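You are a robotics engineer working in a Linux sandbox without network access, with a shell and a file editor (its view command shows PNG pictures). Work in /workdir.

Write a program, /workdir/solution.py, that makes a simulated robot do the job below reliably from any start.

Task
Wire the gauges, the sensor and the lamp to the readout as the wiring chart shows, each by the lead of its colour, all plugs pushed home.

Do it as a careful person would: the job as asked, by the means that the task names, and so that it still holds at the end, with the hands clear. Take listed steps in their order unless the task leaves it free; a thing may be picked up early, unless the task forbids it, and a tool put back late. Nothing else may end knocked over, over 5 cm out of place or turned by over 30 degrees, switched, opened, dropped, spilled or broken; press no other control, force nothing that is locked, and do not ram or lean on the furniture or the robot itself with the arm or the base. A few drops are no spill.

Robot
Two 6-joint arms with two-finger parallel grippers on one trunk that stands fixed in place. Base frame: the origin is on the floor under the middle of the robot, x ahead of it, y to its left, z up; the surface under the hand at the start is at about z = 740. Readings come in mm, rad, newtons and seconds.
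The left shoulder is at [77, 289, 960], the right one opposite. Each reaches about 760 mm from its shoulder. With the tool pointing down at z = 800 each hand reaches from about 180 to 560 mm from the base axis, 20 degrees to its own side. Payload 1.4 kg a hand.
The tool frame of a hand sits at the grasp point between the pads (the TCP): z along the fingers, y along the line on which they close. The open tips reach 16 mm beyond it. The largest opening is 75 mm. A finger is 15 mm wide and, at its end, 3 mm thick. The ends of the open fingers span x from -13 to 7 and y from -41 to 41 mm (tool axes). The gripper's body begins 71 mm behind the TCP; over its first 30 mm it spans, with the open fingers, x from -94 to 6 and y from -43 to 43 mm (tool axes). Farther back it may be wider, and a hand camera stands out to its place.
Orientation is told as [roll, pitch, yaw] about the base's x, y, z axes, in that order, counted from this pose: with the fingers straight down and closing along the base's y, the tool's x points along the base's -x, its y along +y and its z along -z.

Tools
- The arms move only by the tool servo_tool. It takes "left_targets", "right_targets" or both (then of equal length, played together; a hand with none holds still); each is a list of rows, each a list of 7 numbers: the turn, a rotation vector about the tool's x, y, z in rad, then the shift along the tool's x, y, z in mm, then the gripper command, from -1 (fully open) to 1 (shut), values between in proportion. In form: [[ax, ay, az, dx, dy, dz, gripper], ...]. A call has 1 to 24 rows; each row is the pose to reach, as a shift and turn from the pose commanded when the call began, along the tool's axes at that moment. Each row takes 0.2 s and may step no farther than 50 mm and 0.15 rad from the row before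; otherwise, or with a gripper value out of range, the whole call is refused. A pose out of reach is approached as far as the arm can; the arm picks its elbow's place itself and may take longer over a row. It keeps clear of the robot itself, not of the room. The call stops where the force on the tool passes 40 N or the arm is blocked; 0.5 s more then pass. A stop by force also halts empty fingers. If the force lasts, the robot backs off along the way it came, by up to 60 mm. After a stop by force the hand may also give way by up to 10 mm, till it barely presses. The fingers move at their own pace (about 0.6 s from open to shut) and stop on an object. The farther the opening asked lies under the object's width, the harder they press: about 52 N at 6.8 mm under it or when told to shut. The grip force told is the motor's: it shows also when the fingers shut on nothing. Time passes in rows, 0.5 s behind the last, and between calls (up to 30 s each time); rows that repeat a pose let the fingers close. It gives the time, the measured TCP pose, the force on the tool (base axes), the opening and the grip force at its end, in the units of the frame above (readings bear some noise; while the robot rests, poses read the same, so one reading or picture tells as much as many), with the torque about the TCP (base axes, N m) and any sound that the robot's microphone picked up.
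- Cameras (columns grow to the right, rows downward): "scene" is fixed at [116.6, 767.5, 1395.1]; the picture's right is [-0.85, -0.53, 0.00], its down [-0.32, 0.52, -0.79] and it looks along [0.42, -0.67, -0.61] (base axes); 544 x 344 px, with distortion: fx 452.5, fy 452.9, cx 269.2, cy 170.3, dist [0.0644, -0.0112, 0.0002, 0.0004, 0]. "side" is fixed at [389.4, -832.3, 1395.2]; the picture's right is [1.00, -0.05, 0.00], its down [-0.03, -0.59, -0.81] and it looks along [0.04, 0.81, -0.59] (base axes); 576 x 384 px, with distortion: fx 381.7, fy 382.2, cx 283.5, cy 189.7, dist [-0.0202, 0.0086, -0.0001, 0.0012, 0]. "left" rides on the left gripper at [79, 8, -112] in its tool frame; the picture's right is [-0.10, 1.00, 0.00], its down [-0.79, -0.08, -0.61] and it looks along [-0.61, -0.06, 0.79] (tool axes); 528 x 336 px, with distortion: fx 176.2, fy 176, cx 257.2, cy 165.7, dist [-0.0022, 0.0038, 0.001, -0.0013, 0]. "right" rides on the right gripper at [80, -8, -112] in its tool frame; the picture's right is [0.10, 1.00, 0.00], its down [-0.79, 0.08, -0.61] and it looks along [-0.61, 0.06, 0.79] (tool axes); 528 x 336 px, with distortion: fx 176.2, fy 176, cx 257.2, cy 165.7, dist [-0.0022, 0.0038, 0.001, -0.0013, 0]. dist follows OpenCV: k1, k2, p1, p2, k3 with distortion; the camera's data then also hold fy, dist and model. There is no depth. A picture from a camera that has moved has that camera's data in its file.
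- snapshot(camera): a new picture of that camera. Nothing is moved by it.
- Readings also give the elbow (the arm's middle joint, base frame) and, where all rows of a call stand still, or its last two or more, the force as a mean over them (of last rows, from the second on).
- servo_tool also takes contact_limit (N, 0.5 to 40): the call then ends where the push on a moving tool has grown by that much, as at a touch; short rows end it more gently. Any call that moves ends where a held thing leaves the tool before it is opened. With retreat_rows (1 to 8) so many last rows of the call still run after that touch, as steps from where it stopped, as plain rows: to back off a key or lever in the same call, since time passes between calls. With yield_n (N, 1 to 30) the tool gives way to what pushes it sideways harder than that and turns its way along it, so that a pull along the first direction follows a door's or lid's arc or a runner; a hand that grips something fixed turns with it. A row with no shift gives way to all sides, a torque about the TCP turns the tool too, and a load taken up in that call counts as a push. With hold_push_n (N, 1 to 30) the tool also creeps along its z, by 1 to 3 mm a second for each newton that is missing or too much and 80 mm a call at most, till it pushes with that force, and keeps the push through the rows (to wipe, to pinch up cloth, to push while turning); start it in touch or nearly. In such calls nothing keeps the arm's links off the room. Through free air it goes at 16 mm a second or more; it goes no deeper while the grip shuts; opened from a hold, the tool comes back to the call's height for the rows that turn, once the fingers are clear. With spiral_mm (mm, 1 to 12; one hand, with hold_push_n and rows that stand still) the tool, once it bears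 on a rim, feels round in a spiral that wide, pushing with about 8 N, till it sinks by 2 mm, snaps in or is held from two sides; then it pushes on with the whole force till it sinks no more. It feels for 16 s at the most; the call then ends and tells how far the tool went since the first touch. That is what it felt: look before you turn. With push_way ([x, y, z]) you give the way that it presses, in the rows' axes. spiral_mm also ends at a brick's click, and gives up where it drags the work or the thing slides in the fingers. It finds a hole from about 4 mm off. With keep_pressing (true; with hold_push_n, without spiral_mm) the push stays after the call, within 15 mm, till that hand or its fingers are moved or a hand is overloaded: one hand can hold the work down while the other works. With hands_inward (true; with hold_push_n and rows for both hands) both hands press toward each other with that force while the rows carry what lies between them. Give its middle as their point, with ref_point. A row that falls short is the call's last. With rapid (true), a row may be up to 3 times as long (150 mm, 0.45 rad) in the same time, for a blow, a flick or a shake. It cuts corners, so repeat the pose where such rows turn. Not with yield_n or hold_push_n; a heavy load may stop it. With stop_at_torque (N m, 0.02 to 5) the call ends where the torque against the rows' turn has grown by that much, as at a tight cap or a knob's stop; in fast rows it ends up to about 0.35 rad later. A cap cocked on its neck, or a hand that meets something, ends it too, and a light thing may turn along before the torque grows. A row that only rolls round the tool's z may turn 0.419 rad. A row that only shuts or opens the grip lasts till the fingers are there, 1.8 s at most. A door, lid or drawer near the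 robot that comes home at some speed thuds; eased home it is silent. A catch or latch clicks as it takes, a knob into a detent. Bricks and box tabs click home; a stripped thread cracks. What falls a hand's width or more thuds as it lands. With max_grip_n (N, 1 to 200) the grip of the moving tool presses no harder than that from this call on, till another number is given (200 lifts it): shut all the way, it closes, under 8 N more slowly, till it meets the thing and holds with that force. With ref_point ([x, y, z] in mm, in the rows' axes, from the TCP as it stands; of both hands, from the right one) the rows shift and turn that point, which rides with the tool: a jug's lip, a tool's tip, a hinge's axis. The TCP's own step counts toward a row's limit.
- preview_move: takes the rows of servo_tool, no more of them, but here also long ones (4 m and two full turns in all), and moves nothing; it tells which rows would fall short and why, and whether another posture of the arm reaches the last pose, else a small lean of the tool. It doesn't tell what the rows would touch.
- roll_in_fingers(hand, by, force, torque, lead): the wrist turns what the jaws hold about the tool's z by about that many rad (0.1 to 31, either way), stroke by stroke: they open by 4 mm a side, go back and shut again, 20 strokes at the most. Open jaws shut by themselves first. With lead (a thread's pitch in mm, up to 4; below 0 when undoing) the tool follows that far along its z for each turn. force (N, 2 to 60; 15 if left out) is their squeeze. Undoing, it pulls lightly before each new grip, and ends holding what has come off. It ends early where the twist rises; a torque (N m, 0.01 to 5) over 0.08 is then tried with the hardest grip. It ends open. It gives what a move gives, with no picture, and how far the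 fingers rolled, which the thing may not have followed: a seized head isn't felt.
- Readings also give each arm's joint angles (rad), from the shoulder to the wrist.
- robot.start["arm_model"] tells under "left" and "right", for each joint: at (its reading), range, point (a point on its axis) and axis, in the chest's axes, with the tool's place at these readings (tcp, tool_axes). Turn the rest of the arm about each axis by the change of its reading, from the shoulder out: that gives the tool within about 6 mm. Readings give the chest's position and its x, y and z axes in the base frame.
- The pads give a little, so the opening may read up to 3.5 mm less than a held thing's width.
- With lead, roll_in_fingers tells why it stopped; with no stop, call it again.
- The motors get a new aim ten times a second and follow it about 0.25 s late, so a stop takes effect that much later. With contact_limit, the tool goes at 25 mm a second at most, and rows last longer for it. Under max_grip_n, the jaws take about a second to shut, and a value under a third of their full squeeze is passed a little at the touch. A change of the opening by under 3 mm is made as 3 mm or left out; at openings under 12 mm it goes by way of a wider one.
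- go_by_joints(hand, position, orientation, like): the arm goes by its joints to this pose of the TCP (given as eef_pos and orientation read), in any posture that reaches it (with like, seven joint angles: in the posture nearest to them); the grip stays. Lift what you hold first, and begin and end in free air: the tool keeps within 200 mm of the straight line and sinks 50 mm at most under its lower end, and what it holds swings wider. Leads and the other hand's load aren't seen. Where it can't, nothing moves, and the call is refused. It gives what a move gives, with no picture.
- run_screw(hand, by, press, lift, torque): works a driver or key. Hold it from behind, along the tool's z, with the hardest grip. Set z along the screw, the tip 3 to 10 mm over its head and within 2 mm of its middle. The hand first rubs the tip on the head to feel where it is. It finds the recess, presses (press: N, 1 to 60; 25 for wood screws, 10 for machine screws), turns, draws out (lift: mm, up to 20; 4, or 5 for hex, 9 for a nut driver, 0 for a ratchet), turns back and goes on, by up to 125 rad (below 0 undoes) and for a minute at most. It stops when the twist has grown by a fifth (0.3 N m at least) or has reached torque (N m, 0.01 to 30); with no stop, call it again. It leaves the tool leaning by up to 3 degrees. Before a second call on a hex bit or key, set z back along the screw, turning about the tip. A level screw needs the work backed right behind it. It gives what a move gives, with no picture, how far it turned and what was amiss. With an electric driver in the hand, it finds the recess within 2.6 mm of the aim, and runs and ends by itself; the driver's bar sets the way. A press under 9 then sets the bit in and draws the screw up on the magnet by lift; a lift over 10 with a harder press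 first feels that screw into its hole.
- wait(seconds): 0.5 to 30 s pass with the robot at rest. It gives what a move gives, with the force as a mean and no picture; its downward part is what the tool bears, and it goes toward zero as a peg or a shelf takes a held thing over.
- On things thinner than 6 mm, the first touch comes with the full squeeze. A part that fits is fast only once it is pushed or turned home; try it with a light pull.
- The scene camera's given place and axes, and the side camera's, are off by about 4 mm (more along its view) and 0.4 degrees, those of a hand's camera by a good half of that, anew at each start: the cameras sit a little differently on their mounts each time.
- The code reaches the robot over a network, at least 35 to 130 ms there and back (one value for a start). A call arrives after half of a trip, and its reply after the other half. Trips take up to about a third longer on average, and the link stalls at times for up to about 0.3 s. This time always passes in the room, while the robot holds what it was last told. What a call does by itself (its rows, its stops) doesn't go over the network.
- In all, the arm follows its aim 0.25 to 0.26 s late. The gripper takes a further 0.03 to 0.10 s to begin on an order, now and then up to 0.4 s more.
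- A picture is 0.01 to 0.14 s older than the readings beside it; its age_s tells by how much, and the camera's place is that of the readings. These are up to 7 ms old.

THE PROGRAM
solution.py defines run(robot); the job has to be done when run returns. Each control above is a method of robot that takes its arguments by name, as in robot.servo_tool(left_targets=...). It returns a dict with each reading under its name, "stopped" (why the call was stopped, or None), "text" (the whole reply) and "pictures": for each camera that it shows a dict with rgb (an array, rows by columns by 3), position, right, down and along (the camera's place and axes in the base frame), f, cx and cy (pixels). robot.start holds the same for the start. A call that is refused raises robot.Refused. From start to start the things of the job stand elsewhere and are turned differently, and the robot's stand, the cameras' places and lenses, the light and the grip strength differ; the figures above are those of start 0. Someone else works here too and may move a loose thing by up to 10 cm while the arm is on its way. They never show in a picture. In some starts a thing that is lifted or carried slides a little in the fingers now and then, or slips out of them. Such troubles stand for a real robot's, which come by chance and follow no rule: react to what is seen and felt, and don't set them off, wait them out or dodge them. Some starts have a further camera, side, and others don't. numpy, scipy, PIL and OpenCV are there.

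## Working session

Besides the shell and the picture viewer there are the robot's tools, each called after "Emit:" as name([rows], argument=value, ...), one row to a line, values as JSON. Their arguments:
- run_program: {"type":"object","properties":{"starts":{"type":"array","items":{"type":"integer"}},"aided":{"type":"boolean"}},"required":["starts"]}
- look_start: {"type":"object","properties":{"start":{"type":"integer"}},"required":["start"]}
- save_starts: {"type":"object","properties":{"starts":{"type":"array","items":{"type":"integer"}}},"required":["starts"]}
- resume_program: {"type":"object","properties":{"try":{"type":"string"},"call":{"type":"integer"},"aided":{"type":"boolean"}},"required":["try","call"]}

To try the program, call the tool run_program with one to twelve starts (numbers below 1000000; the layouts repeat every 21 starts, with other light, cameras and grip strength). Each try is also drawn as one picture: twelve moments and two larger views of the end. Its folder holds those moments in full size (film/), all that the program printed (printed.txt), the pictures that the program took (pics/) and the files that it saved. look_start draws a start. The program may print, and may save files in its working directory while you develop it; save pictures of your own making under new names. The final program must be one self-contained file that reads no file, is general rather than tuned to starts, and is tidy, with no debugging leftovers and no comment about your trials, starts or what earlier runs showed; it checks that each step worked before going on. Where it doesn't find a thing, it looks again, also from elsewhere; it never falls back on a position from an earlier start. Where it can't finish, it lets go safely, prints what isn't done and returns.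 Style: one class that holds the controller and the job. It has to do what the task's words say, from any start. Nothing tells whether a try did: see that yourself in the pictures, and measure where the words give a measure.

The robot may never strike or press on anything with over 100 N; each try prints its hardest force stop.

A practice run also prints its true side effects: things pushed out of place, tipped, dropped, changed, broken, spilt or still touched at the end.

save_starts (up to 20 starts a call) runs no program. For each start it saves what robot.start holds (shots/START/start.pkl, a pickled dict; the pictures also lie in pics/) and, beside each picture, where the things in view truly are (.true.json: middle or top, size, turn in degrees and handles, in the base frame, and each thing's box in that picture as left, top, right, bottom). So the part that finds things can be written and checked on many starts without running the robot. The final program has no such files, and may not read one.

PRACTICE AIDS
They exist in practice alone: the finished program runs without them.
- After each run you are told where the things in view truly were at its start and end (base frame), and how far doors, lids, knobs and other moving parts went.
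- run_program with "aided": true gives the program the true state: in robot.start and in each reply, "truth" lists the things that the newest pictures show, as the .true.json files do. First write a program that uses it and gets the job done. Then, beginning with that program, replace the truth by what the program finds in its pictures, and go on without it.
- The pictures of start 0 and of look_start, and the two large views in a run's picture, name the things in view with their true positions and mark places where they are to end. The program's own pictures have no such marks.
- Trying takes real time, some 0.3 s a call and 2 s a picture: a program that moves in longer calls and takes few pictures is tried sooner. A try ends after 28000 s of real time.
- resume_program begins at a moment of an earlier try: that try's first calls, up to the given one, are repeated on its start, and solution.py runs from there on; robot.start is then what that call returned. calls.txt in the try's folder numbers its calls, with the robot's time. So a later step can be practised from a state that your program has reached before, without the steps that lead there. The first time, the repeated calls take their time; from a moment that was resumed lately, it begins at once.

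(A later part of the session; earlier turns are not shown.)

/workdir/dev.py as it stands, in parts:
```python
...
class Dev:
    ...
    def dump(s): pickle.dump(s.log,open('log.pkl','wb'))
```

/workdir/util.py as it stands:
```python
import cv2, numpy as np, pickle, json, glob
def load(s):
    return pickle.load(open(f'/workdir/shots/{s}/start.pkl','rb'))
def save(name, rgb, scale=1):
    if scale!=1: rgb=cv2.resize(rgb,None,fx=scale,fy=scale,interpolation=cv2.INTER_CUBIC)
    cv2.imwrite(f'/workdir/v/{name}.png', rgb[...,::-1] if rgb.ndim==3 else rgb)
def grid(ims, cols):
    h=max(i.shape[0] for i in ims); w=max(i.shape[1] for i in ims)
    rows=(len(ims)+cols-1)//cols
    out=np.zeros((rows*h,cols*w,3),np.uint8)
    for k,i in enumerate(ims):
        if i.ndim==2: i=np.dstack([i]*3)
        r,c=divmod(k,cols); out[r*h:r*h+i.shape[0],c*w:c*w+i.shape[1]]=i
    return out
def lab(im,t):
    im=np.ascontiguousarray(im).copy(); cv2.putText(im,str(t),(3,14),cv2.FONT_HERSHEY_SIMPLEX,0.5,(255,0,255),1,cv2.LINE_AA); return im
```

```bash
cd /workdir; ls runs/003_start0 runs/003_start0/*/ | head -80; head -40 runs/003_start0/printed.txt; head runs/003_start0/calls.txt; cat > show.py <<'E'
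import sys; from util import *
def getlog(r):
    f=glob.glob(f'/workdir/runs/{r}*/**/log.pkl',recursive=True)[0]; return pickle.load(open(f,'rb'))
def pics(r):
    return [(t,c,p) for t,_,rep in getlog(r) for c,p in rep['pictures'].items()]
E
python3 -c "
from show import *
L=getlog('003')
print(L[-8][2]['text'])
P=pics('003')
save('a',grid([lab(p['rgb'][::-1,::-1],i) for i,(t,c,p) in enumerate(P[1:13])],3))
"
```

```text
runs/003_start0:
calls.txt
film
film.png
log.pkl
pics
printed.txt
solution.py

runs/003_start0/film/:
00_0s.png
01_0s.png
02_5s.png
03_5s.png
04_11s.png
05_11s.png
06_17s.png
07_17s.png
08_20s.png
09_20s.png
10_20s.png
11_20s.png

runs/003_start0/pics/:
000_left.json
000_left.png
000_right.json
000_right.png
000_scene.json
000_scene.png
000_side.json
000_side.png
002_left.json
002_left.png
005_left.json
005_left.png
008_left.json
008_left.png
010_left.json
010_left.png
012_left.json
012_left.png
014_left.json
014_left.png
017_left.json
017_left.png
019_left.json
019_left.png
021_left.json
021_left.png
023_left.json
023_left.png
026_left.json
026_left.png
028_left.json
028_left.png
030_left.json
030_left.png
031_scene.json
031_scene.png
032_side.json
032_side.png
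/workdir/runs/003_start0 ['Refused', 'start']
t: 1.0
left_eef_pos: [329.6, 149.0, 948.5]
left_orientation: [0.003, -0.002, 0.0]
left_ft_force: [1.2, -0.2, 0.3]
left_torque: [0.02, -0.03, 0.01]
left_gripper_width: 75.0
left_grip_force: 0.0
left_joint angles: [0.45, 0.297, 0.0, 1.609, 1.237, 1.574, 0.45]
left_elbow: [147.1, 257.9, 1212.9]
right_eef_pos: [247.7, -477.0, 969.2]
right_orientation: [-0.008, 0.002, -0.002]
right_ft_force: [0.5, -0.2, 0.3]
right_torque: [-0.01, 0.01, 0.0]
right_gripper_width: 75.0
right_grip_force: 0.0
right_joint angles: [-0.649, 0.072, 0.0, 1.794, 1.272, 1.578, -0.648]
right_elbow: [90.9, -323.0, 1223.0]
left joints allow a turn about the tool's z of: [2.618, -1.571]
chest position: [0.1, 0.0, 959.9]
chest axes: [[1.0, 0.0, 0.0], [0.0, 1.0, 0.0], [0.0, 0.0, 1.0]] ['stopped', 'text', 't', 'left_eef_pos', 'left_orientation', 'left_ft_force', 'left_torque', 'left_gripper_width', 'left_grip_force', 'left_joint angles', 'left_elbow', 'right_eef_pos', 'right_orientation', 'right_ft_force', 'right_torque', 'right_gripper_width', 'right_grip_force', 'right_joint angles', 'right_elbow', "left joints allow a turn about the tool's z of", 'chest position', 'chest axes', 'pictures'] [] 0.8535330295562744
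taken ['stopped', 'text', 'taken', 'pictures'] 1.9949796199798584
 t 4.0 p [379.4 200.1 859. ] dp [-0.6  0.1 -1. ] dR [0.11 0.11 0.11] F [-1.7, -0.2, -0.3] w 75.0 0.0 q [0.269, 0.487, 0.0, 1.707, 0.949, 1.573, 0.271]
 t 5.4 p [429.2 200.6 850.1] dp [-0.8  0.6  0.1] dR [-0.    0.23  0.11] F [1.7, -0.2, -0.8] w 75.0 0.1 q [0.272, 0.382, 0.0, 1.895, 0.531, 1.662, 0.258]
 t 6.5 p [467.7 199.8 829.3] dp [-2.3 -0.2 -0.7] dR [-0.21  0.53  0.02] F [-0.4, -0.1, -0.1] w 75.0 0.1 q [0.258, 0.487, 0.0, 1.85, 0.387, 1.676, 0.237]
 t 8.2 p [378.1  98.4 861.2] dp [-1.9 -1.6  1.2] dR [-0.   -0.23 -0.4 ] F [-0.6, 0.6, -1.1] w 75.0 0.2 q [0.508, 0.616, 0.0, 1.492, 1.03, 1.573, 0.501]
 t 9.7 p [429.5  99.4 849.5] dp [-0.5 -0.6 -0.5] dR [-0.11  0.29  0.08] F [1.7, -0.7, 0.1] w 75.0 0.0 q [0.515, 0.525, 0.0, 1.679, 0.634, 1.737, 0.49]
 t 10.9 p [469.6 100.1 830.4] dp [-0.4  0.1  0.4] dR [-0.21  0.31  0.02] F [-1.2, 0.2, 0.0] w 75.0 0.1 q [0.483, 0.616, 0.0, 1.632, 0.504, 1.763, 0.447]
 t 12.8 p [379.6   1.9 859.2] dp [-0.4  1.9 -0.8] dR [-0.01 -0.06 -0.2 ] F [1.5, -0.8, 0.7] w 75.0 0.0 q [0.7, 0.88, 0.0, 1.044, 1.215, 1.571, 0.524]
 t 14.2 p [429.3  -0.1 848.5] dp [-0.7 -0.1 -1.5] dR [-0.09  0.43 -0.03] F [0.7, -2.1, -0.1] w 75.0 0.1 q [0.696, 0.737, 0.0, 1.335, 0.77, 1.737, 0.497]
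 t 15.3 p [469.1   0.2 830.5] dp [-0.9  0.2  0.5] dR [-0.09  0.09  0.15] F [-2.2, 0.4, 0.3] w 75.0 0.1 q [0.66, 0.808, 0.0, 1.3, 0.642, 1.768, 0.449]
 t 17.1 p [396.8 -64.7 856.9] dp [16.8 15.3 -3.1] dR [-1.51 -4.87  1.61] F [0.6, 0.0, 0.1] w 75.0 0.1 q [0.799, 1.264, 0.0, 0.307, 1.494, 1.614, 0.476]
 t 18.4 p [446.7 -62.4 846.5] dp [16.7 17.6 -3.5] dR [-1.23 -4.36  1.94] F [0.7, -1.5, 0.4] w 75.0 0.2 q [0.778, 0.902, 0.0, 1.063, 0.789, 1.761, 0.424]
 t 19.6 p [488.4 -61.7 832.7] dp [18.4 18.3  2.7] dR [-1.31 -4.44  2.06] F [1.0, -0.5, 0.3] w 75.0 0.2 q [0.735, 0.972, 0.0, 1.012, 0.679, 1.777, 0.37]
left hand would fall short: row 1 (row 1: the arm can't take that pose from this posture; short by 356.0 mm and 0.0 rad; no clear posture reaches the last pose from here)
32.108784914016724
1 1.0 s servo_tool
2 1.1 s snapshot
3 2.6 s servo_tool
4 4.0 s servo_tool
5 4.1 s snapshot
6 5.4 s servo_tool
7 5.5 s snapshot
8 6.5 s servo_tool
9 6.6 s snapshot
10 8.2 s servo_tool
t: 17.1
left_eef_pos: [396.8, -64.7, 856.9]
left_orientation: [0.003, -0.089, -0.321]
left_ft_force: [0.6, 0.0, 0.1]
left_torque: [-0.01, -0.03, 0.02]
left_gripper_width: 75.0
left_grip_force: 0.1
left_joint angles: [0.799, 1.264, 0.0, 0.307, 1.494, 1.614, 0.476]
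left_elbow: [248.9, 105.0, 1040.0]
left hand out of reach, approached as far as the arm can: row 5 (row 5: joint 4 at its end (1 is at the shoulder); short by 24.0 mm and 0.087 rad)
right_eef_pos: [299.9, -400.1, 949.7]
right_orientation: [0.0, 0.006, 0.002]
right_ft_force: [-0.4, 0.1, 1.1]
right_torque: [0.01, -0.02, 0.04]
right_gripper_width: 75.0
right_grip_force: 0.0
right_joint angles: [-0.339, 0.122, 0.0, 1.817, 1.208, 1.573, -0.34]
right_elbow: [109.0, -316.8, 1222.3]
left joints allow a turn about the tool's z of: [0.0, -1.571]
chest position: [0.1, 0.0, 959.9]
chest axes: [[1.0, 0.0, 0.0], [0.0, 1.0, 0.0], [0.0, 0.0, 1.0]]
```

View /workdir/v/a.png

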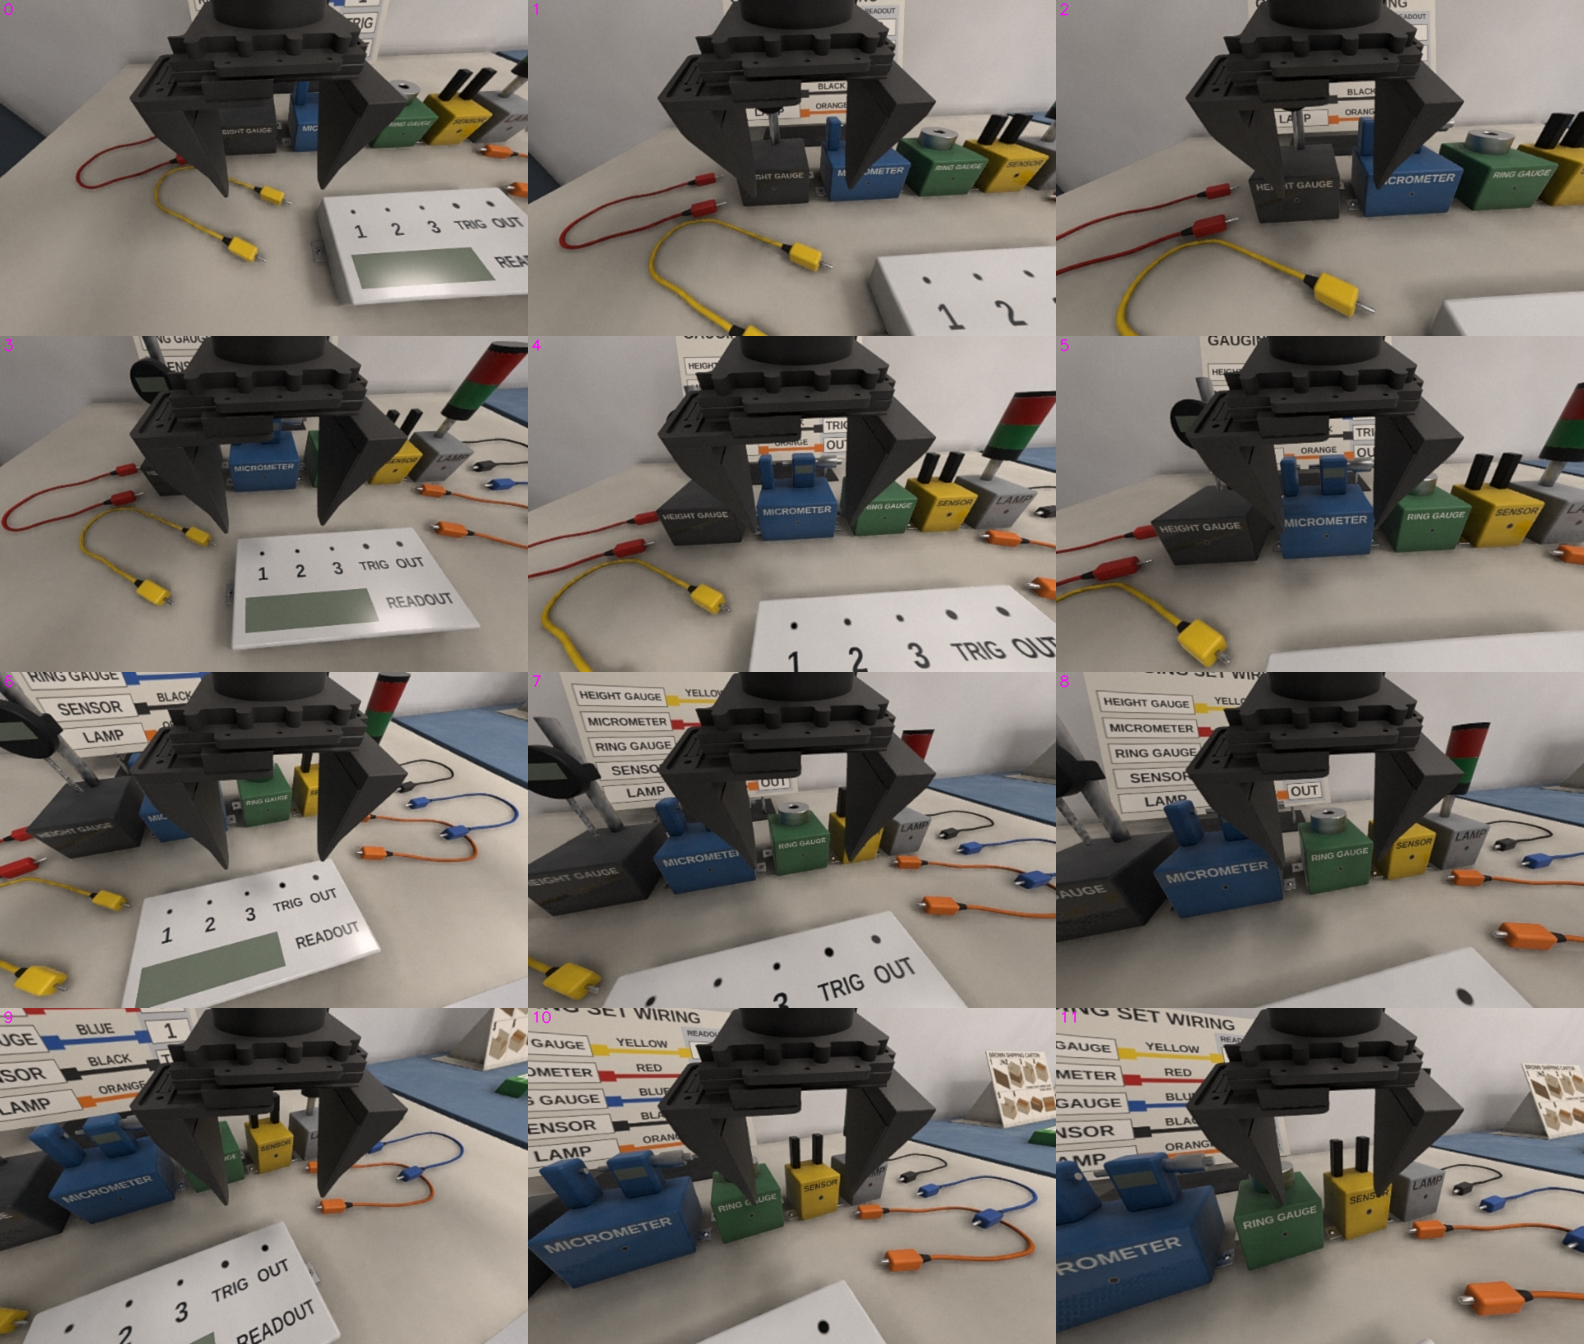

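```bash
cd /workdir; cat > cam.py <<'E'
import numpy as np, cv2
class Cam:
    def __init__(s,p):
        s.rgb=p['rgb']; s.c=np.array(p['position'],float)
        R=np.array([p['right'],p['down'],p['along']],float).T
        u,_,vt=np.linalg.svd(R); s.R=u@vt
        s.f=np.array([p['f'],p.get('fy',p['f'])]); s.pp=np.array([p['cx'],p['cy']]); s.k=np.array(p.get('dist',np.zeros(5)),float)
    def proj(s,P):
        q=(np.asarray(P,float)-s.c)@s.R; z=np.maximum(q[...,2],1e-3); x=q[...,0]/z; y=q[...,1]/z
        r=np.minimum(x*x+y*y,4); k1,k2,p1,p2,k3=s.k; g=1+r*(k1+r*(k2+r*k3))
        return np.stack([x*g+2*p1*x*y+p2*(r+2*x*x),y*g+p1*(r+2*y*y)+2*p2*x*y],-1)*s.f+s.pp
    def ray(s,uv):
        uv=np.asarray(uv,float); K=np.array([[s.f[0],0,s.pp[0]],[0,s.f[1],s.pp[1]],[0,0,1]])
        n=cv2.undistortPoints(uv.reshape(-1,1,2),K,s.k).reshape(uv.shape)
        d=np.concatenate([n,np.ones(n.shape[:-1]+(1,))],-1)@s.R.T
        return d/np.linalg.norm(d,axis=-1,keepdims=True)
    def onz(s,uv,z):
        d=s.ray(uv); return s.c+d*((z-s.c[2])/d[...,2:3])
    def rect(s,o,a,b,na,nb):
        P=np.asarray(o,float)+np.arange(nb)[:,None,None]*np.asarray(b,float)+np.arange(na)[None,:,None]*np.asarray(a,float)
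        uv=s.proj(P).astype(np.float32); return cv2.remap(s.rgb,uv[...,0],uv[...,1],cv2.INTER_CUBIC)
E
python3 -c "
from util import *; from cam import *
ims=[]
for s,c in ((22,'scene'),(1,'scene'),(6,'scene'),(11,'scene'),(13,'scene'),(3,'side')):
    C=Cam(load(s)['pictures'][c]); im=C.rect([700,320,785],[0,-.8,0],[-.8,0,0],800,540)
    for y in range(-300,301,100): cv2.putText(im,str(y),(int((320-y)/.8),535),0,.4,(255,0,255)); cv2.line(im,(int((320-y)/.8),520),(int((320-y)/.8),540),(255,0,255))
    for x in range(300,701,100): cv2.putText(im,str(x),(0,int((700-x)/.8)),0,.4,(255,0,255)); cv2.line(im,(0,int((700-x)/.8)),(30,int((700-x)/.8)),(255,0,255))
    ims.append(lab(im,s))
save('a',grid(ims,2))
"
```

```text
(no output)
```

View /workdir/v/a.png

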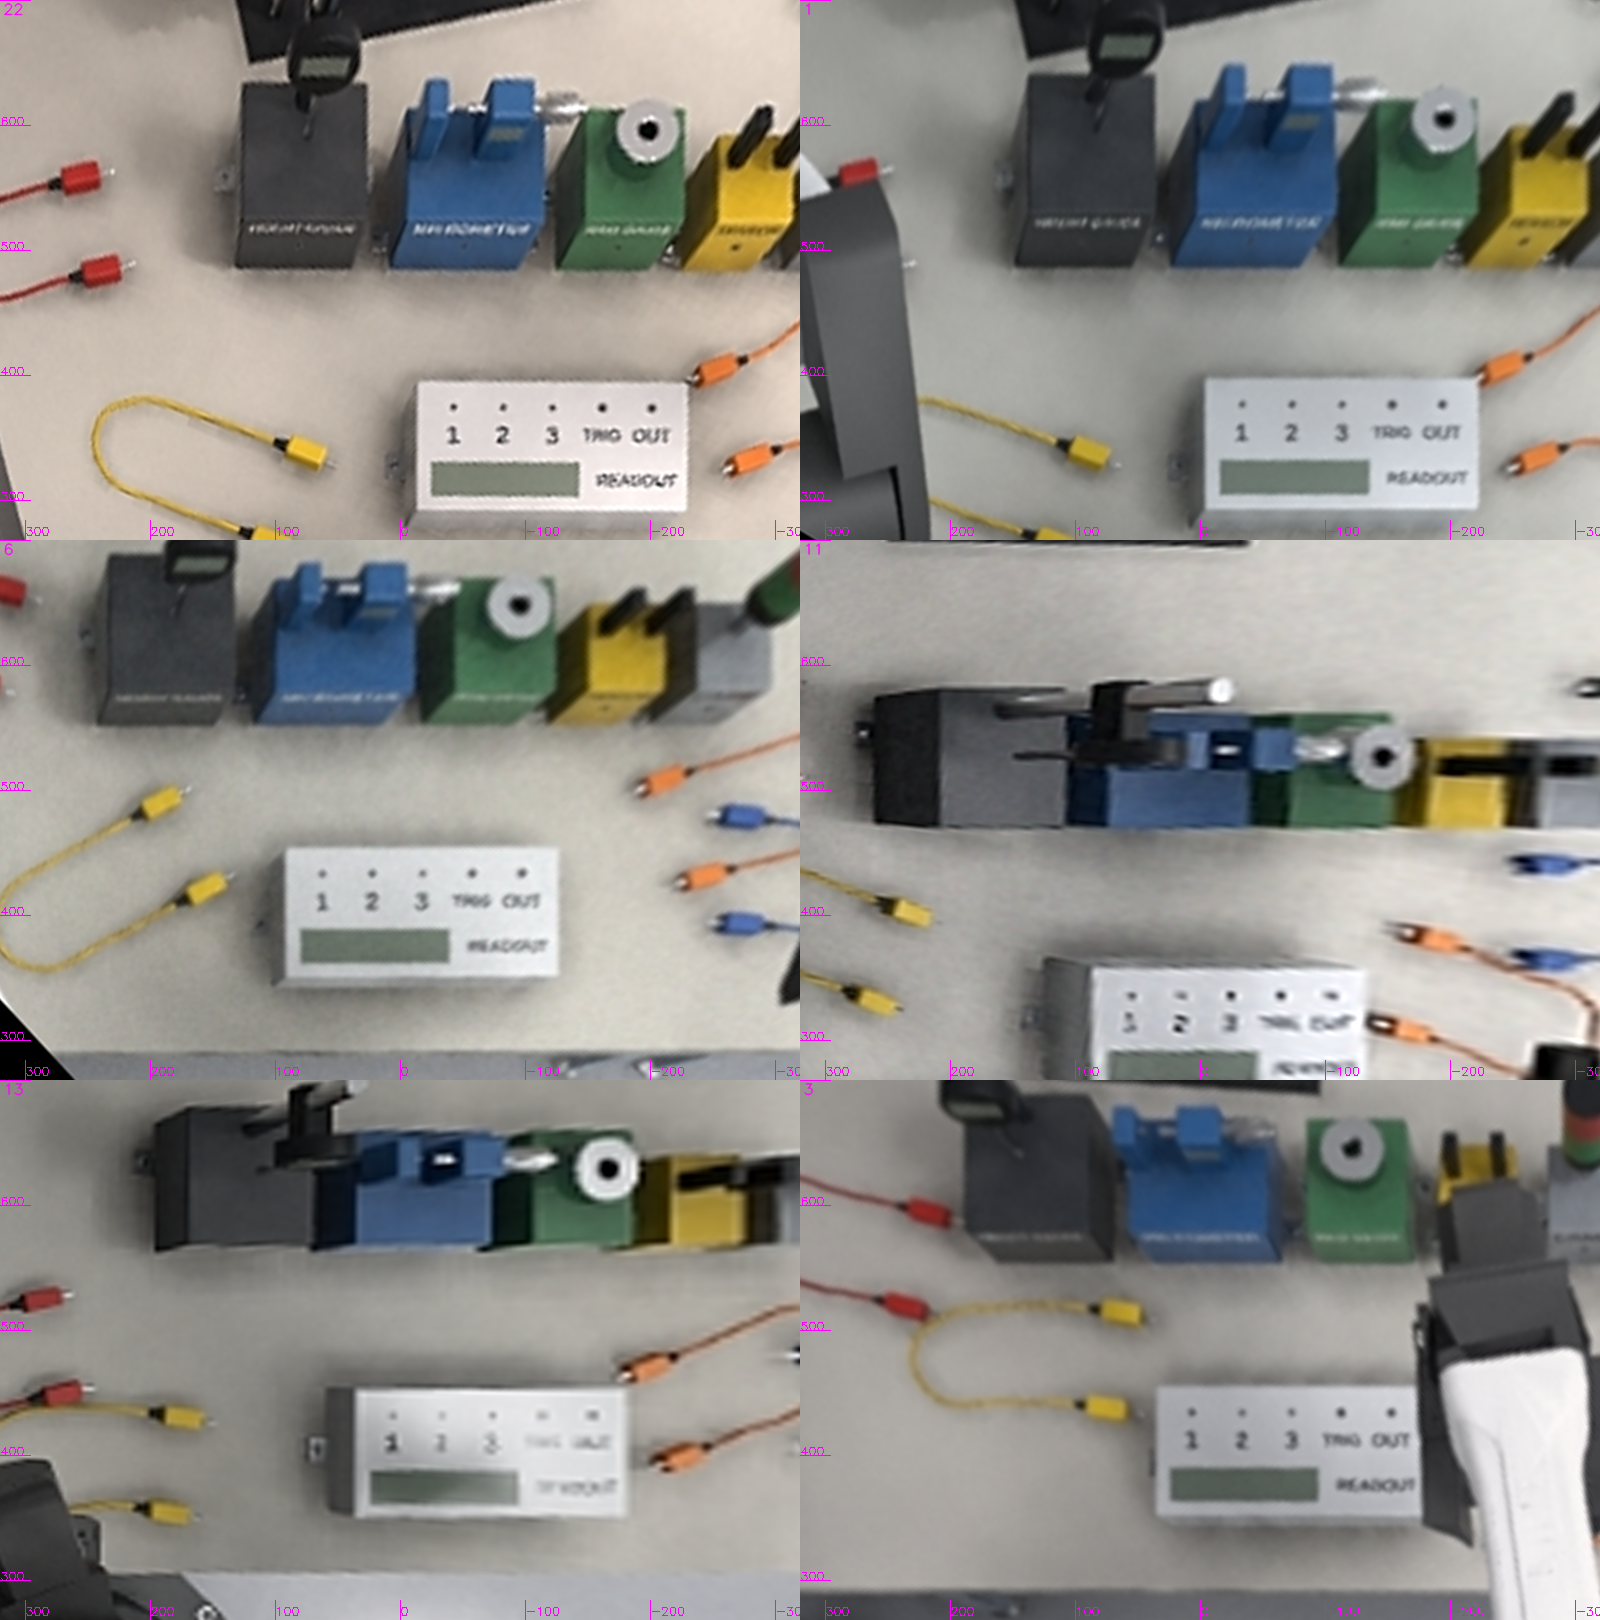

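```bash
cd /workdir; python3 -c "
from show import *
P=pics('003')[1:13]
def crop(i,x0,y0,w,h,k):
    im=P[i][2]['rgb'][::-1,::-1][y0:y0+h,x0:x0+w]; im=(255*(im/255.)**0.7).astype(np.uint8)
    return cv2.resize(im,None,fx=k,fy=k,interpolation=cv2.INTER_CUBIC)
save('a',grid([crop(5,80,140,260,110,3),crop(5,268,120,260,110,3),crop(2,230,255,130,70,6),crop(11,390,260,130,70,6)],2))
"
```

```text
(no output)
```

View /workdir/v/a.png

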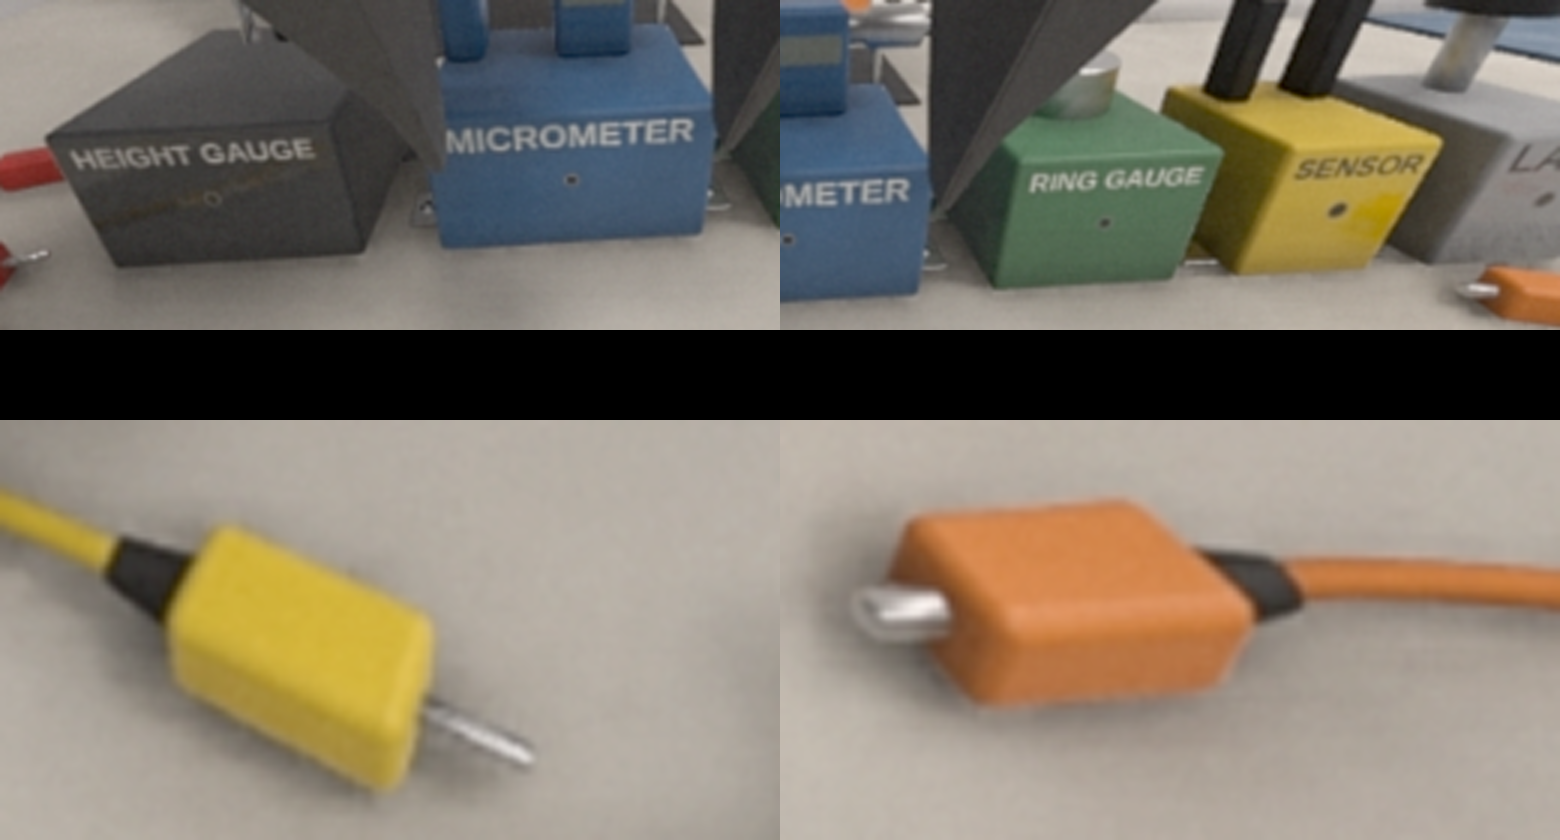

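```bash
cd /workdir; cat > fitrig.py <<'E'
from util import *; from cam import *; from kin import *; from show import *
from scipy.ndimage import map_coordinates
import scipy.sparse as sp
np.set_printoptions(precision=2,suppress=True,linewidth=200)
# x0,x1,y0,y1,h
B=np.array([[-52,52,-110,110,40],[160,270,150,250,62],[160,250,15,125,62],[160,250,-90,-10,62],[160,230,-175,-115,62],[160,230,-260,-200,62]],float)
def edges(B):
    E=[]
    for i,(x0,x1,y0,y1,h) in enumerate(B):
        for z in (0,h):
            E+=[((x0,y0,z),(x0,y1,z),i),((x1,y0,z),(x1,y1,z),i),((x0,y0,z),(x1,y0,z),i),((x0,y1,z),(x1,y1,z),i)]
        for x in(x0,x1):
            for y in (y0,y1): E.append(((x,y,0),(x,y,h),i))
    return E
TS=np.linspace(.12,.88,9)
def pts(B):
    E=edges(B); a=np.array([e[0] for e in E]); b=np.array([e[1] for e in E])
    P=(a[:,None]+(b-a)[:,None]*TS[None,:,None]).reshape(-1,3); D=np.repeat((b-a)/np.linalg.norm(b-a,axis=1)[:,None],len(TS),0)
    return P,D
def visible(P,c,B):
    d=c-P; ok=np.ones(len(P),bool)
    for x0,x1,y0,y1,h in B:
        lo=np.array([x0+.3,y0+.3,-5]);hi=np.array([x1-.3,y1-.3,h-.3])
        t0=(lo-P)/d;t1=(hi-P)/d
        a=np.minimum(t0,t1).max(1);b=np.maximum(t0,t1).min(1)
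        ok&=~((b>np.maximum(a,0))&(a<1))
    return ok
def coarse(cams):
    S=[];K=[]
    for i,(x0,x1,y0,y1,h) in enumerate(B):
        if i in(2,3,4):
            for u in(.1,.3):
                for v in(.15,.5,.85): S.append((x0+u*(x1-x0),y0+v*(y1-y0),h));K.append(i)
            for u in(.2,.5):
                for v in(.15,.5,.85): S.append((x0,y0+v*(y1-y0),u*h));K.append(i)
    S=np.array(S);K=np.array(K)
    g=np.stack(np.meshgrid(np.arange(250,500,3.),np.arange(-250,250,3.),[740],indexing='ij'),-1).reshape(-1,3)
    sc=0
    for C in cams:
        hsv=cv2.cvtColor(C.rgb,cv2.COLOR_RGB2HSV).astype(float)
        M=np.zeros((6,)+hsv.shape[:2],np.float32)
        for i,hh in((2,105),(3,66),(4,24)): M[i]=cv2.GaussianBlur(((abs(hsv[...,0]-hh)<12)&(hsv[...,1]>90)).astype(np.float32),(0,0),1.5)
        uv=C.proj(g[:,None]+S).round().astype(int); H,W=hsv.shape[:2]
        sc=sc+M[K,uv[...,1].clip(0,H-1),uv[...,0].clip(0,W-1)].mean(1)
    return g[sc.argmax()],sc.max()
def corrected(C,x):
    import copy; D=copy.copy(C); D.c=C.c+x[:3]; D.R=rv(x[3:]/1000)@C.R; return D
def search(C,P,D,rng):
    uv=C.proj(P); t=C.proj(P+D)-uv; t/=np.linalg.norm(t,axis=1)[:,None]+1e-9; n=np.c_[-t[:,1],t[:,0]]
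    s=np.arange(-rng-1,rng+1.01,.25)
    q=uv[:,None,None]+n[:,None,None]*s[None,:,None,None]+t[:,None,None]*np.array([-1.5,0,1.5])[None,None,:,None]
    q=q.reshape(len(P),-1,2).astype(np.float32)
    v=cv2.remap(C.rgb.astype(np.float32),q[...,0],q[...,1],cv2.INTER_CUBIC).reshape(len(P),len(s),3,3).mean(2)
    g=np.linalg.norm(v[:,6:]-v[:,:-6],axis=2); ss=s[3:-3]
    k=g.argmax(1); good=(k>0)&(k<len(ss)-1); k=k.clip(1,len(ss)-2); i=np.arange(len(P))
    a,b,c=g[i,k-1],g[i,k],g[i,k+1]; off=ss[k]+.25*.5*(a-c)/np.minimum(a-2*b+c,-1e-6)
    H,W=C.rgb.shape[:2]; good&=(b>18)&(uv[:,0]>6)&(uv[:,1]>6)&(uv[:,0]<W-6)&(uv[:,1]<H-6)
    return uv+n*off[:,None],n,good
if __name__=='__main__':
    V=[];O=[]
    for s in range(40):
        d=load(s); cs=[Cam(d['pictures'][c]) for c in('scene','side')]
        o,sc=coarse(cs); O.append(o); print(s,o,round(sc,2),end='; ')
        V+=[(s,C) for C in cs]
    pickle.dump(O,open('O.pkl','wb'))
    O=np.array(O); X=np.zeros((len(V),6)); Y=np.zeros(40)
    for it,rng in enumerate([5,5,4,4,3,3,2,2,1.5,1.5]):
        N=30+3*40+6*len(V); Hh=np.zeros((N,N)); gg=np.zeros(N); P,D=pts(B); dP=[]
        for k in range(30):
            B2=B.copy(); B2.flat[k]+=1; dP.append(pts(B2)[0]-P)
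        rs=[]
        for vi,(s,C0) in enumerate(V):
            C=corrected(C0,X[vi]); Rz=rv([0,0,Y[s]/1000]); W=P@Rz.T+O[s]
            m,n,good=search(C,W,D@Rz.T,rng); good&=visible(P,(C.c-O[s])@Rz,B)
            W=W[good];m=m[good];n=n[good]; u=C.proj(W); r=((m-u)*n).sum(1); rs+=list(r)
            G=np.stack([((C.proj(W+e)-u)*n).sum(1) for e in np.eye(3)],1)
            J=np.c_[np.stack([(G*d[good]).sum(1) for d in dP],1),G[:,:2],np.cross(W-O[s],G)[:,2]/1000,-G,-np.cross(W-C.c,G)/1000]
            w=1/(1+(r/(rng/4))**2)/.5**2/3; ix=np.r_[0:30,30+3*s:33+3*s,150+6*vi:156+6*vi]
            Hh[np.ix_(ix,ix)]+=J.T@(J*w[:,None]); gg[ix]+=J.T@(w*r)
            ix=np.arange(150+6*vi,156+6*vi); pw=1/np.array([3,3,3,4,4,4.])**2; Hh[ix,ix]+=pw; gg[ix]-=pw*X[vi]
        for a in(0,2):
            e=np.zeros(N);e[a]=e[a+1]=1; Hh+=1e4*np.outer(e,e)
        dx=np.linalg.solve(Hh+1e-3*np.eye(N),gg); B+=dx[:30].reshape(6,5); dd=dx[30:150].reshape(-1,3); O[:,:2]+=dd[:,:2]; Y+=dd[:,2]; X+=dx[150:].reshape(-1,6)
        print(it,np.median(np.abs(rs)),len(rs))
    print(B); print(np.c_[O[:21,:2],np.degrees(Y[:21]/1000),np.r_[O[21:,:2],np.zeros((2,2))]]); print(X.std(0))
    pickle.dump((B,O,X,Y),open('rig.pkl','wb'))
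    ims=[]
    for vi in (0,2,5,14,22,35):
        s,C=V[vi]; C=corrected(C,X[vi]); P,D=pts(B); im=cv2.resize(C.rgb,None,fx=3,fy=3,interpolation=cv2.INTER_CUBIC)
        for u in C.proj(P[visible(P,C.c-O[s],B)]@rv([0,0,Y[s]/1000]).T+O[s]): cv2.circle(im,tuple((u*3+1).round().astype(int)),1,(255,0,255),-1)
        c=(C.proj(O[s]+[130,0,30])*3).astype(int); ims.append(im[max(c[1]-230,0):,max(c[0]-390,0):][:460,:780])
    save('a',grid(ims,2))
E
time python3 fitrig.py
```

```text
0 [370.  47. 740.] 1.41; 1 [ 364. -115.  740.] 1.63; 2 [ 367. -127.  740.] 1.67; 3 [445. -76. 740.] 1.19; 4 [373. -88. 740.] 1.27; 5 [430. -76. 740.] 1.77; 6 [445. -28. 740.] 1.46; 7 [370. -28. 740.] 1.7; 8 [370. -28. 740.] 1.45; 9 [355.  17. 740.] 1.38; 10 [376. -82. 740.] 1.29; 11 [316. -28. 740.] 1.41; 12 [385.  83. 740.] 1.63; 13 [415. -73. 740.] 1.45; 14 [364.  38. 740.] 1.63; 15 [421. -31. 740.] 1.35; 16 [421. -25. 740.] 1.51; 17 [367.  80. 740.] 1.62; 18 [385.  65. 740.] 1.26; 19 [ 337. -127.  740.] 1.13; 20 [370.  32. 740.] 1.25; 21 [370.  29. 740.] 1.43; 22 [ 364. -133.  740.] 1.32; 23 [ 361. -133.  740.] 1.51; 24 [436. -73. 740.] 1.71; 25 [382. -85. 740.] 1.54; 26 [430. -64. 740.] 1.72; 27 [430. -28. 740.] 1.71; 28 [364. -13. 740.] 1.47; 29 [370. -22. 740.] 1.68; 30 [322.  29. 740.] 1.45; 31 [367. -79. 740.] 1.42; 32 [313. -22. 740.] 1.28; 33 [370.  77. 740.] 1.27; 34 [424. -70. 740.] 1.33; 35 [361.  35. 740.] 1.06; 36 [424. -16. 740.] 1.54; 37 [418. -19. 740.] 1.36; 38 [361.  83. 740.] 1.42; 39 [376.  74. 740.] 1.24; 0 2.6347102572615215 25818
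1 1.9480319236902415 27302
2 1.203880146021183 26784
3 0.8451830288006673 27226
4 0.5215618995205248 26405
5 0.4224181394655339 26502
6 0.3079489658721145 25037
7 0.2738212344902109 25059
8 0.2344190324642173 23988
9 0.22309403254589397 23947
[[ -46.22   46.22 -109.64  109.64   37.97]
 [ 160.46  269.48  156.02  254.22   61.56]
 [ 160.58  249.65   15.06  124.05   61.29]
 [ 160.53  249.59  -94.75  -15.8    61.71]
 [ 160.65  229.61 -180.12 -120.77   61.67]
 [ 160.46  229.7  -264.47 -205.75   61.52]]
[[ 365.51   28.1    -0.25  353.4    27.  ]
 [ 352.92 -117.27   -0.01  354.   -124.61]
 [ 358.16 -116.74    0.01  357.72 -123.84]
 [ 444.85  -62.54   -1.56  417.42  -70.87]
 [ 357.12  -79.91   -0.03  366.61  -72.84]
 [ 424.38  -71.35    0.47  411.44  -66.87]
 [ 439.67  -24.38   -0.34  424.53  -21.34]
 [ 355.2   -22.63    0.1   353.39  -19.7 ]
 [ 367.55  -23.53    0.59  358.2   -20.  ]
 [ 353.63   22.96    0.61  308.83   32.12]
 [ 360.99  -75.37    0.05  362.79  -70.19]
 [ 307.42  -20.14   -0.05  305.7   -17.84]
 [ 385.02   76.87    0.25  353.21   76.32]
 [ 405.62  -74.45    0.22  415.51  -71.25]
 [ 357.06   28.7    -0.1   359.68   23.53]
 [ 407.47  -21.49    0.12  411.89  -20.65]
 [ 409.66  -24.66   -0.02  405.51  -17.68]
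 [ 361.31   78.99    0.21  356.3    74.54]
 [ 366.66   73.72   -0.08  357.44   82.86]
 [ 339.79 -119.12   -0.23    0.      0.  ]
 [ 355.57   28.96    0.      0.      0.  ]]
[1.45 1.68 1.65 2.68 2.25 2.59]
real	0m11.833s
user	0m10.172s
sys	0m1.759s
```

View /workdir/v/a.png

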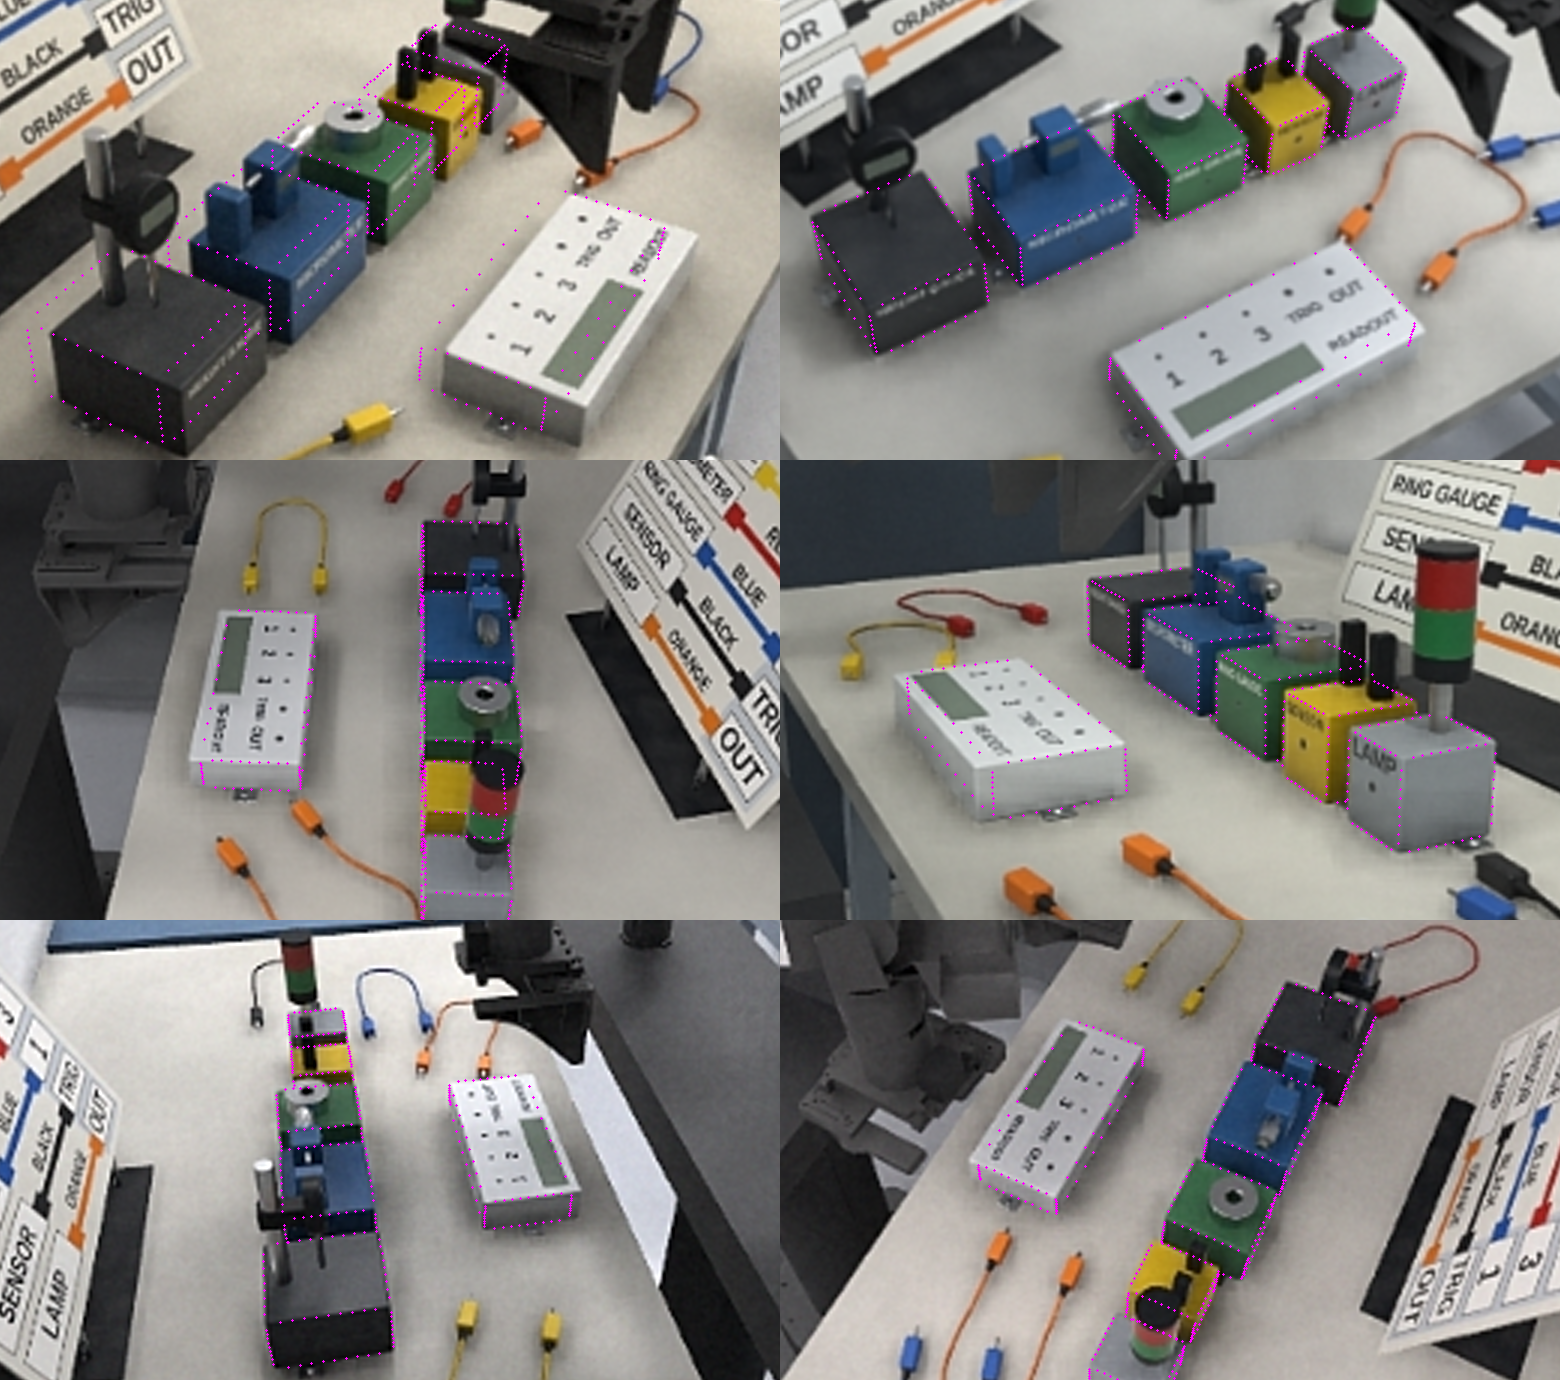

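```bash
cd /workdir; python3 - <<'E'
s=open('fitrig.py').read()
import re
s=re.sub(r"B=np.array\(\[\[-52.*\n","B=np.array([[-52,52,-110,110,38],[166,276,155,255,62],[166,256,15,125,62],[166,256,-95,-15,62],[166,236,-180,-120,62],[166,236,-265,-205,62]],float)\n",s)
s=s.replace("    return g[sc.argmax()],sc.max()","""    o=g[sc.argmax()]; g=o+np.stack(np.meshgrid(np.arange(-36,37,2.),np.arange(-36,37,2.),[0],indexing='ij'),-1).reshape(-1,3); sc=0
    for C in cams:
        P,D=pts(B); v=visible(P,C.c-o,B); P=P[v];D=D[v]; im=cv2.GaussianBlur(C.rgb.astype(np.float32),(0,0),1.)
        t=C.proj(o+P+D)-C.proj(o+P); t/=np.linalg.norm(t,axis=1)[:,None]; n=np.c_[-t[:,1],t[:,0]]
        uv=C.proj(g[:,None]+P); a=(uv+n).astype(np.float32); b=(uv-n).astype(np.float32)
        e=np.linalg.norm(cv2.remap(im,a[...,0],a[...,1],1,borderMode=1)-cv2.remap(im,b[...,0],b[...,1],1,borderMode=1),axis=2)
        sc=sc+np.minimum(e,40).mean(1)
    return g[sc.argmax()],sc.max()""").replace("[5,5,4,4,3,3,2,2,1.5,1.5]","[3,3,3,3,2,2,2,1.5,1.5,1.5,1.5]").replace("print(s,o,round(sc,2),end='; ')","")
open('fitrig.py','w').write(s)
E
time python3 fitrig.py
```

```text
0 0.7786866263100065 29571
1 0.391558338379808 29954
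2 0.2898489691734288 30062
3 0.2671453733666641 30154
4 0.23262097479985114 29373
5 0.21947140391414965 29342
6 0.2138876168827247 29376
7 0.19523551940346223 28608
8 0.19140101475598728 28565
9 0.18943429607150644 28526
10 0.18891185209260378 28526
[[ -51.77   51.77 -109.55  109.55   37.66]
 [ 165.71  274.76  156.39  254.35   61.43]
 [ 165.91  255.05   15.48  124.29   61.21]
 [ 166.01  255.16  -94.63  -15.68   61.56]
 [ 166.16  235.09 -179.94 -120.61   61.51]
 [ 166.    235.36 -264.31 -205.79   61.35]]
[[ 352.02   26.11   -0.01  348.18   31.95]
 [ 346.88 -117.89    0.01  348.63 -124.87]
 [ 352.12 -116.14   -0.07  351.74 -124.32]
 [ 402.86  -70.56   -0.1   403.7   -70.8 ]
 [ 350.7   -71.44   -0.02  350.36  -74.41]
 [ 400.31  -69.23    0.02  396.54  -67.29]
 [ 402.6   -19.36    0.16  394.53  -22.53]
 [ 349.1   -23.05    0.02  348.06  -19.57]
 [ 350.91  -20.18    0.09  351.84  -19.94]
 [ 299.44   26.01   -0.13  301.76   32.03]
 [ 349.04  -74.35   -0.11  347.67  -68.3 ]
 [ 302.65  -11.45   -0.03  300.78  -17.7 ]
 [ 353.15   76.63   -0.    348.04   76.3 ]
 [ 400.35  -74.88    0.18  398.71  -70.96]
 [ 351.03   28.78   -0.12  354.21   23.33]
 [ 401.97  -21.89    0.08  405.4   -20.6 ]
 [ 403.07  -32.45   -0.13  400.22  -17.53]
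 [ 356.89   76.48    0.22  350.46   74.  ]
 [ 356.95   72.5    -0.16  350.03   82.56]
 [ 303.92 -120.75    0.04    0.      0.  ]
 [ 349.59   28.67   -0.01    0.      0.  ]]
[1.06 1.44 1.81 2.27 2.18 2.32]
real	0m15.836s
user	0m14.368s
sys	0m2.123s
```

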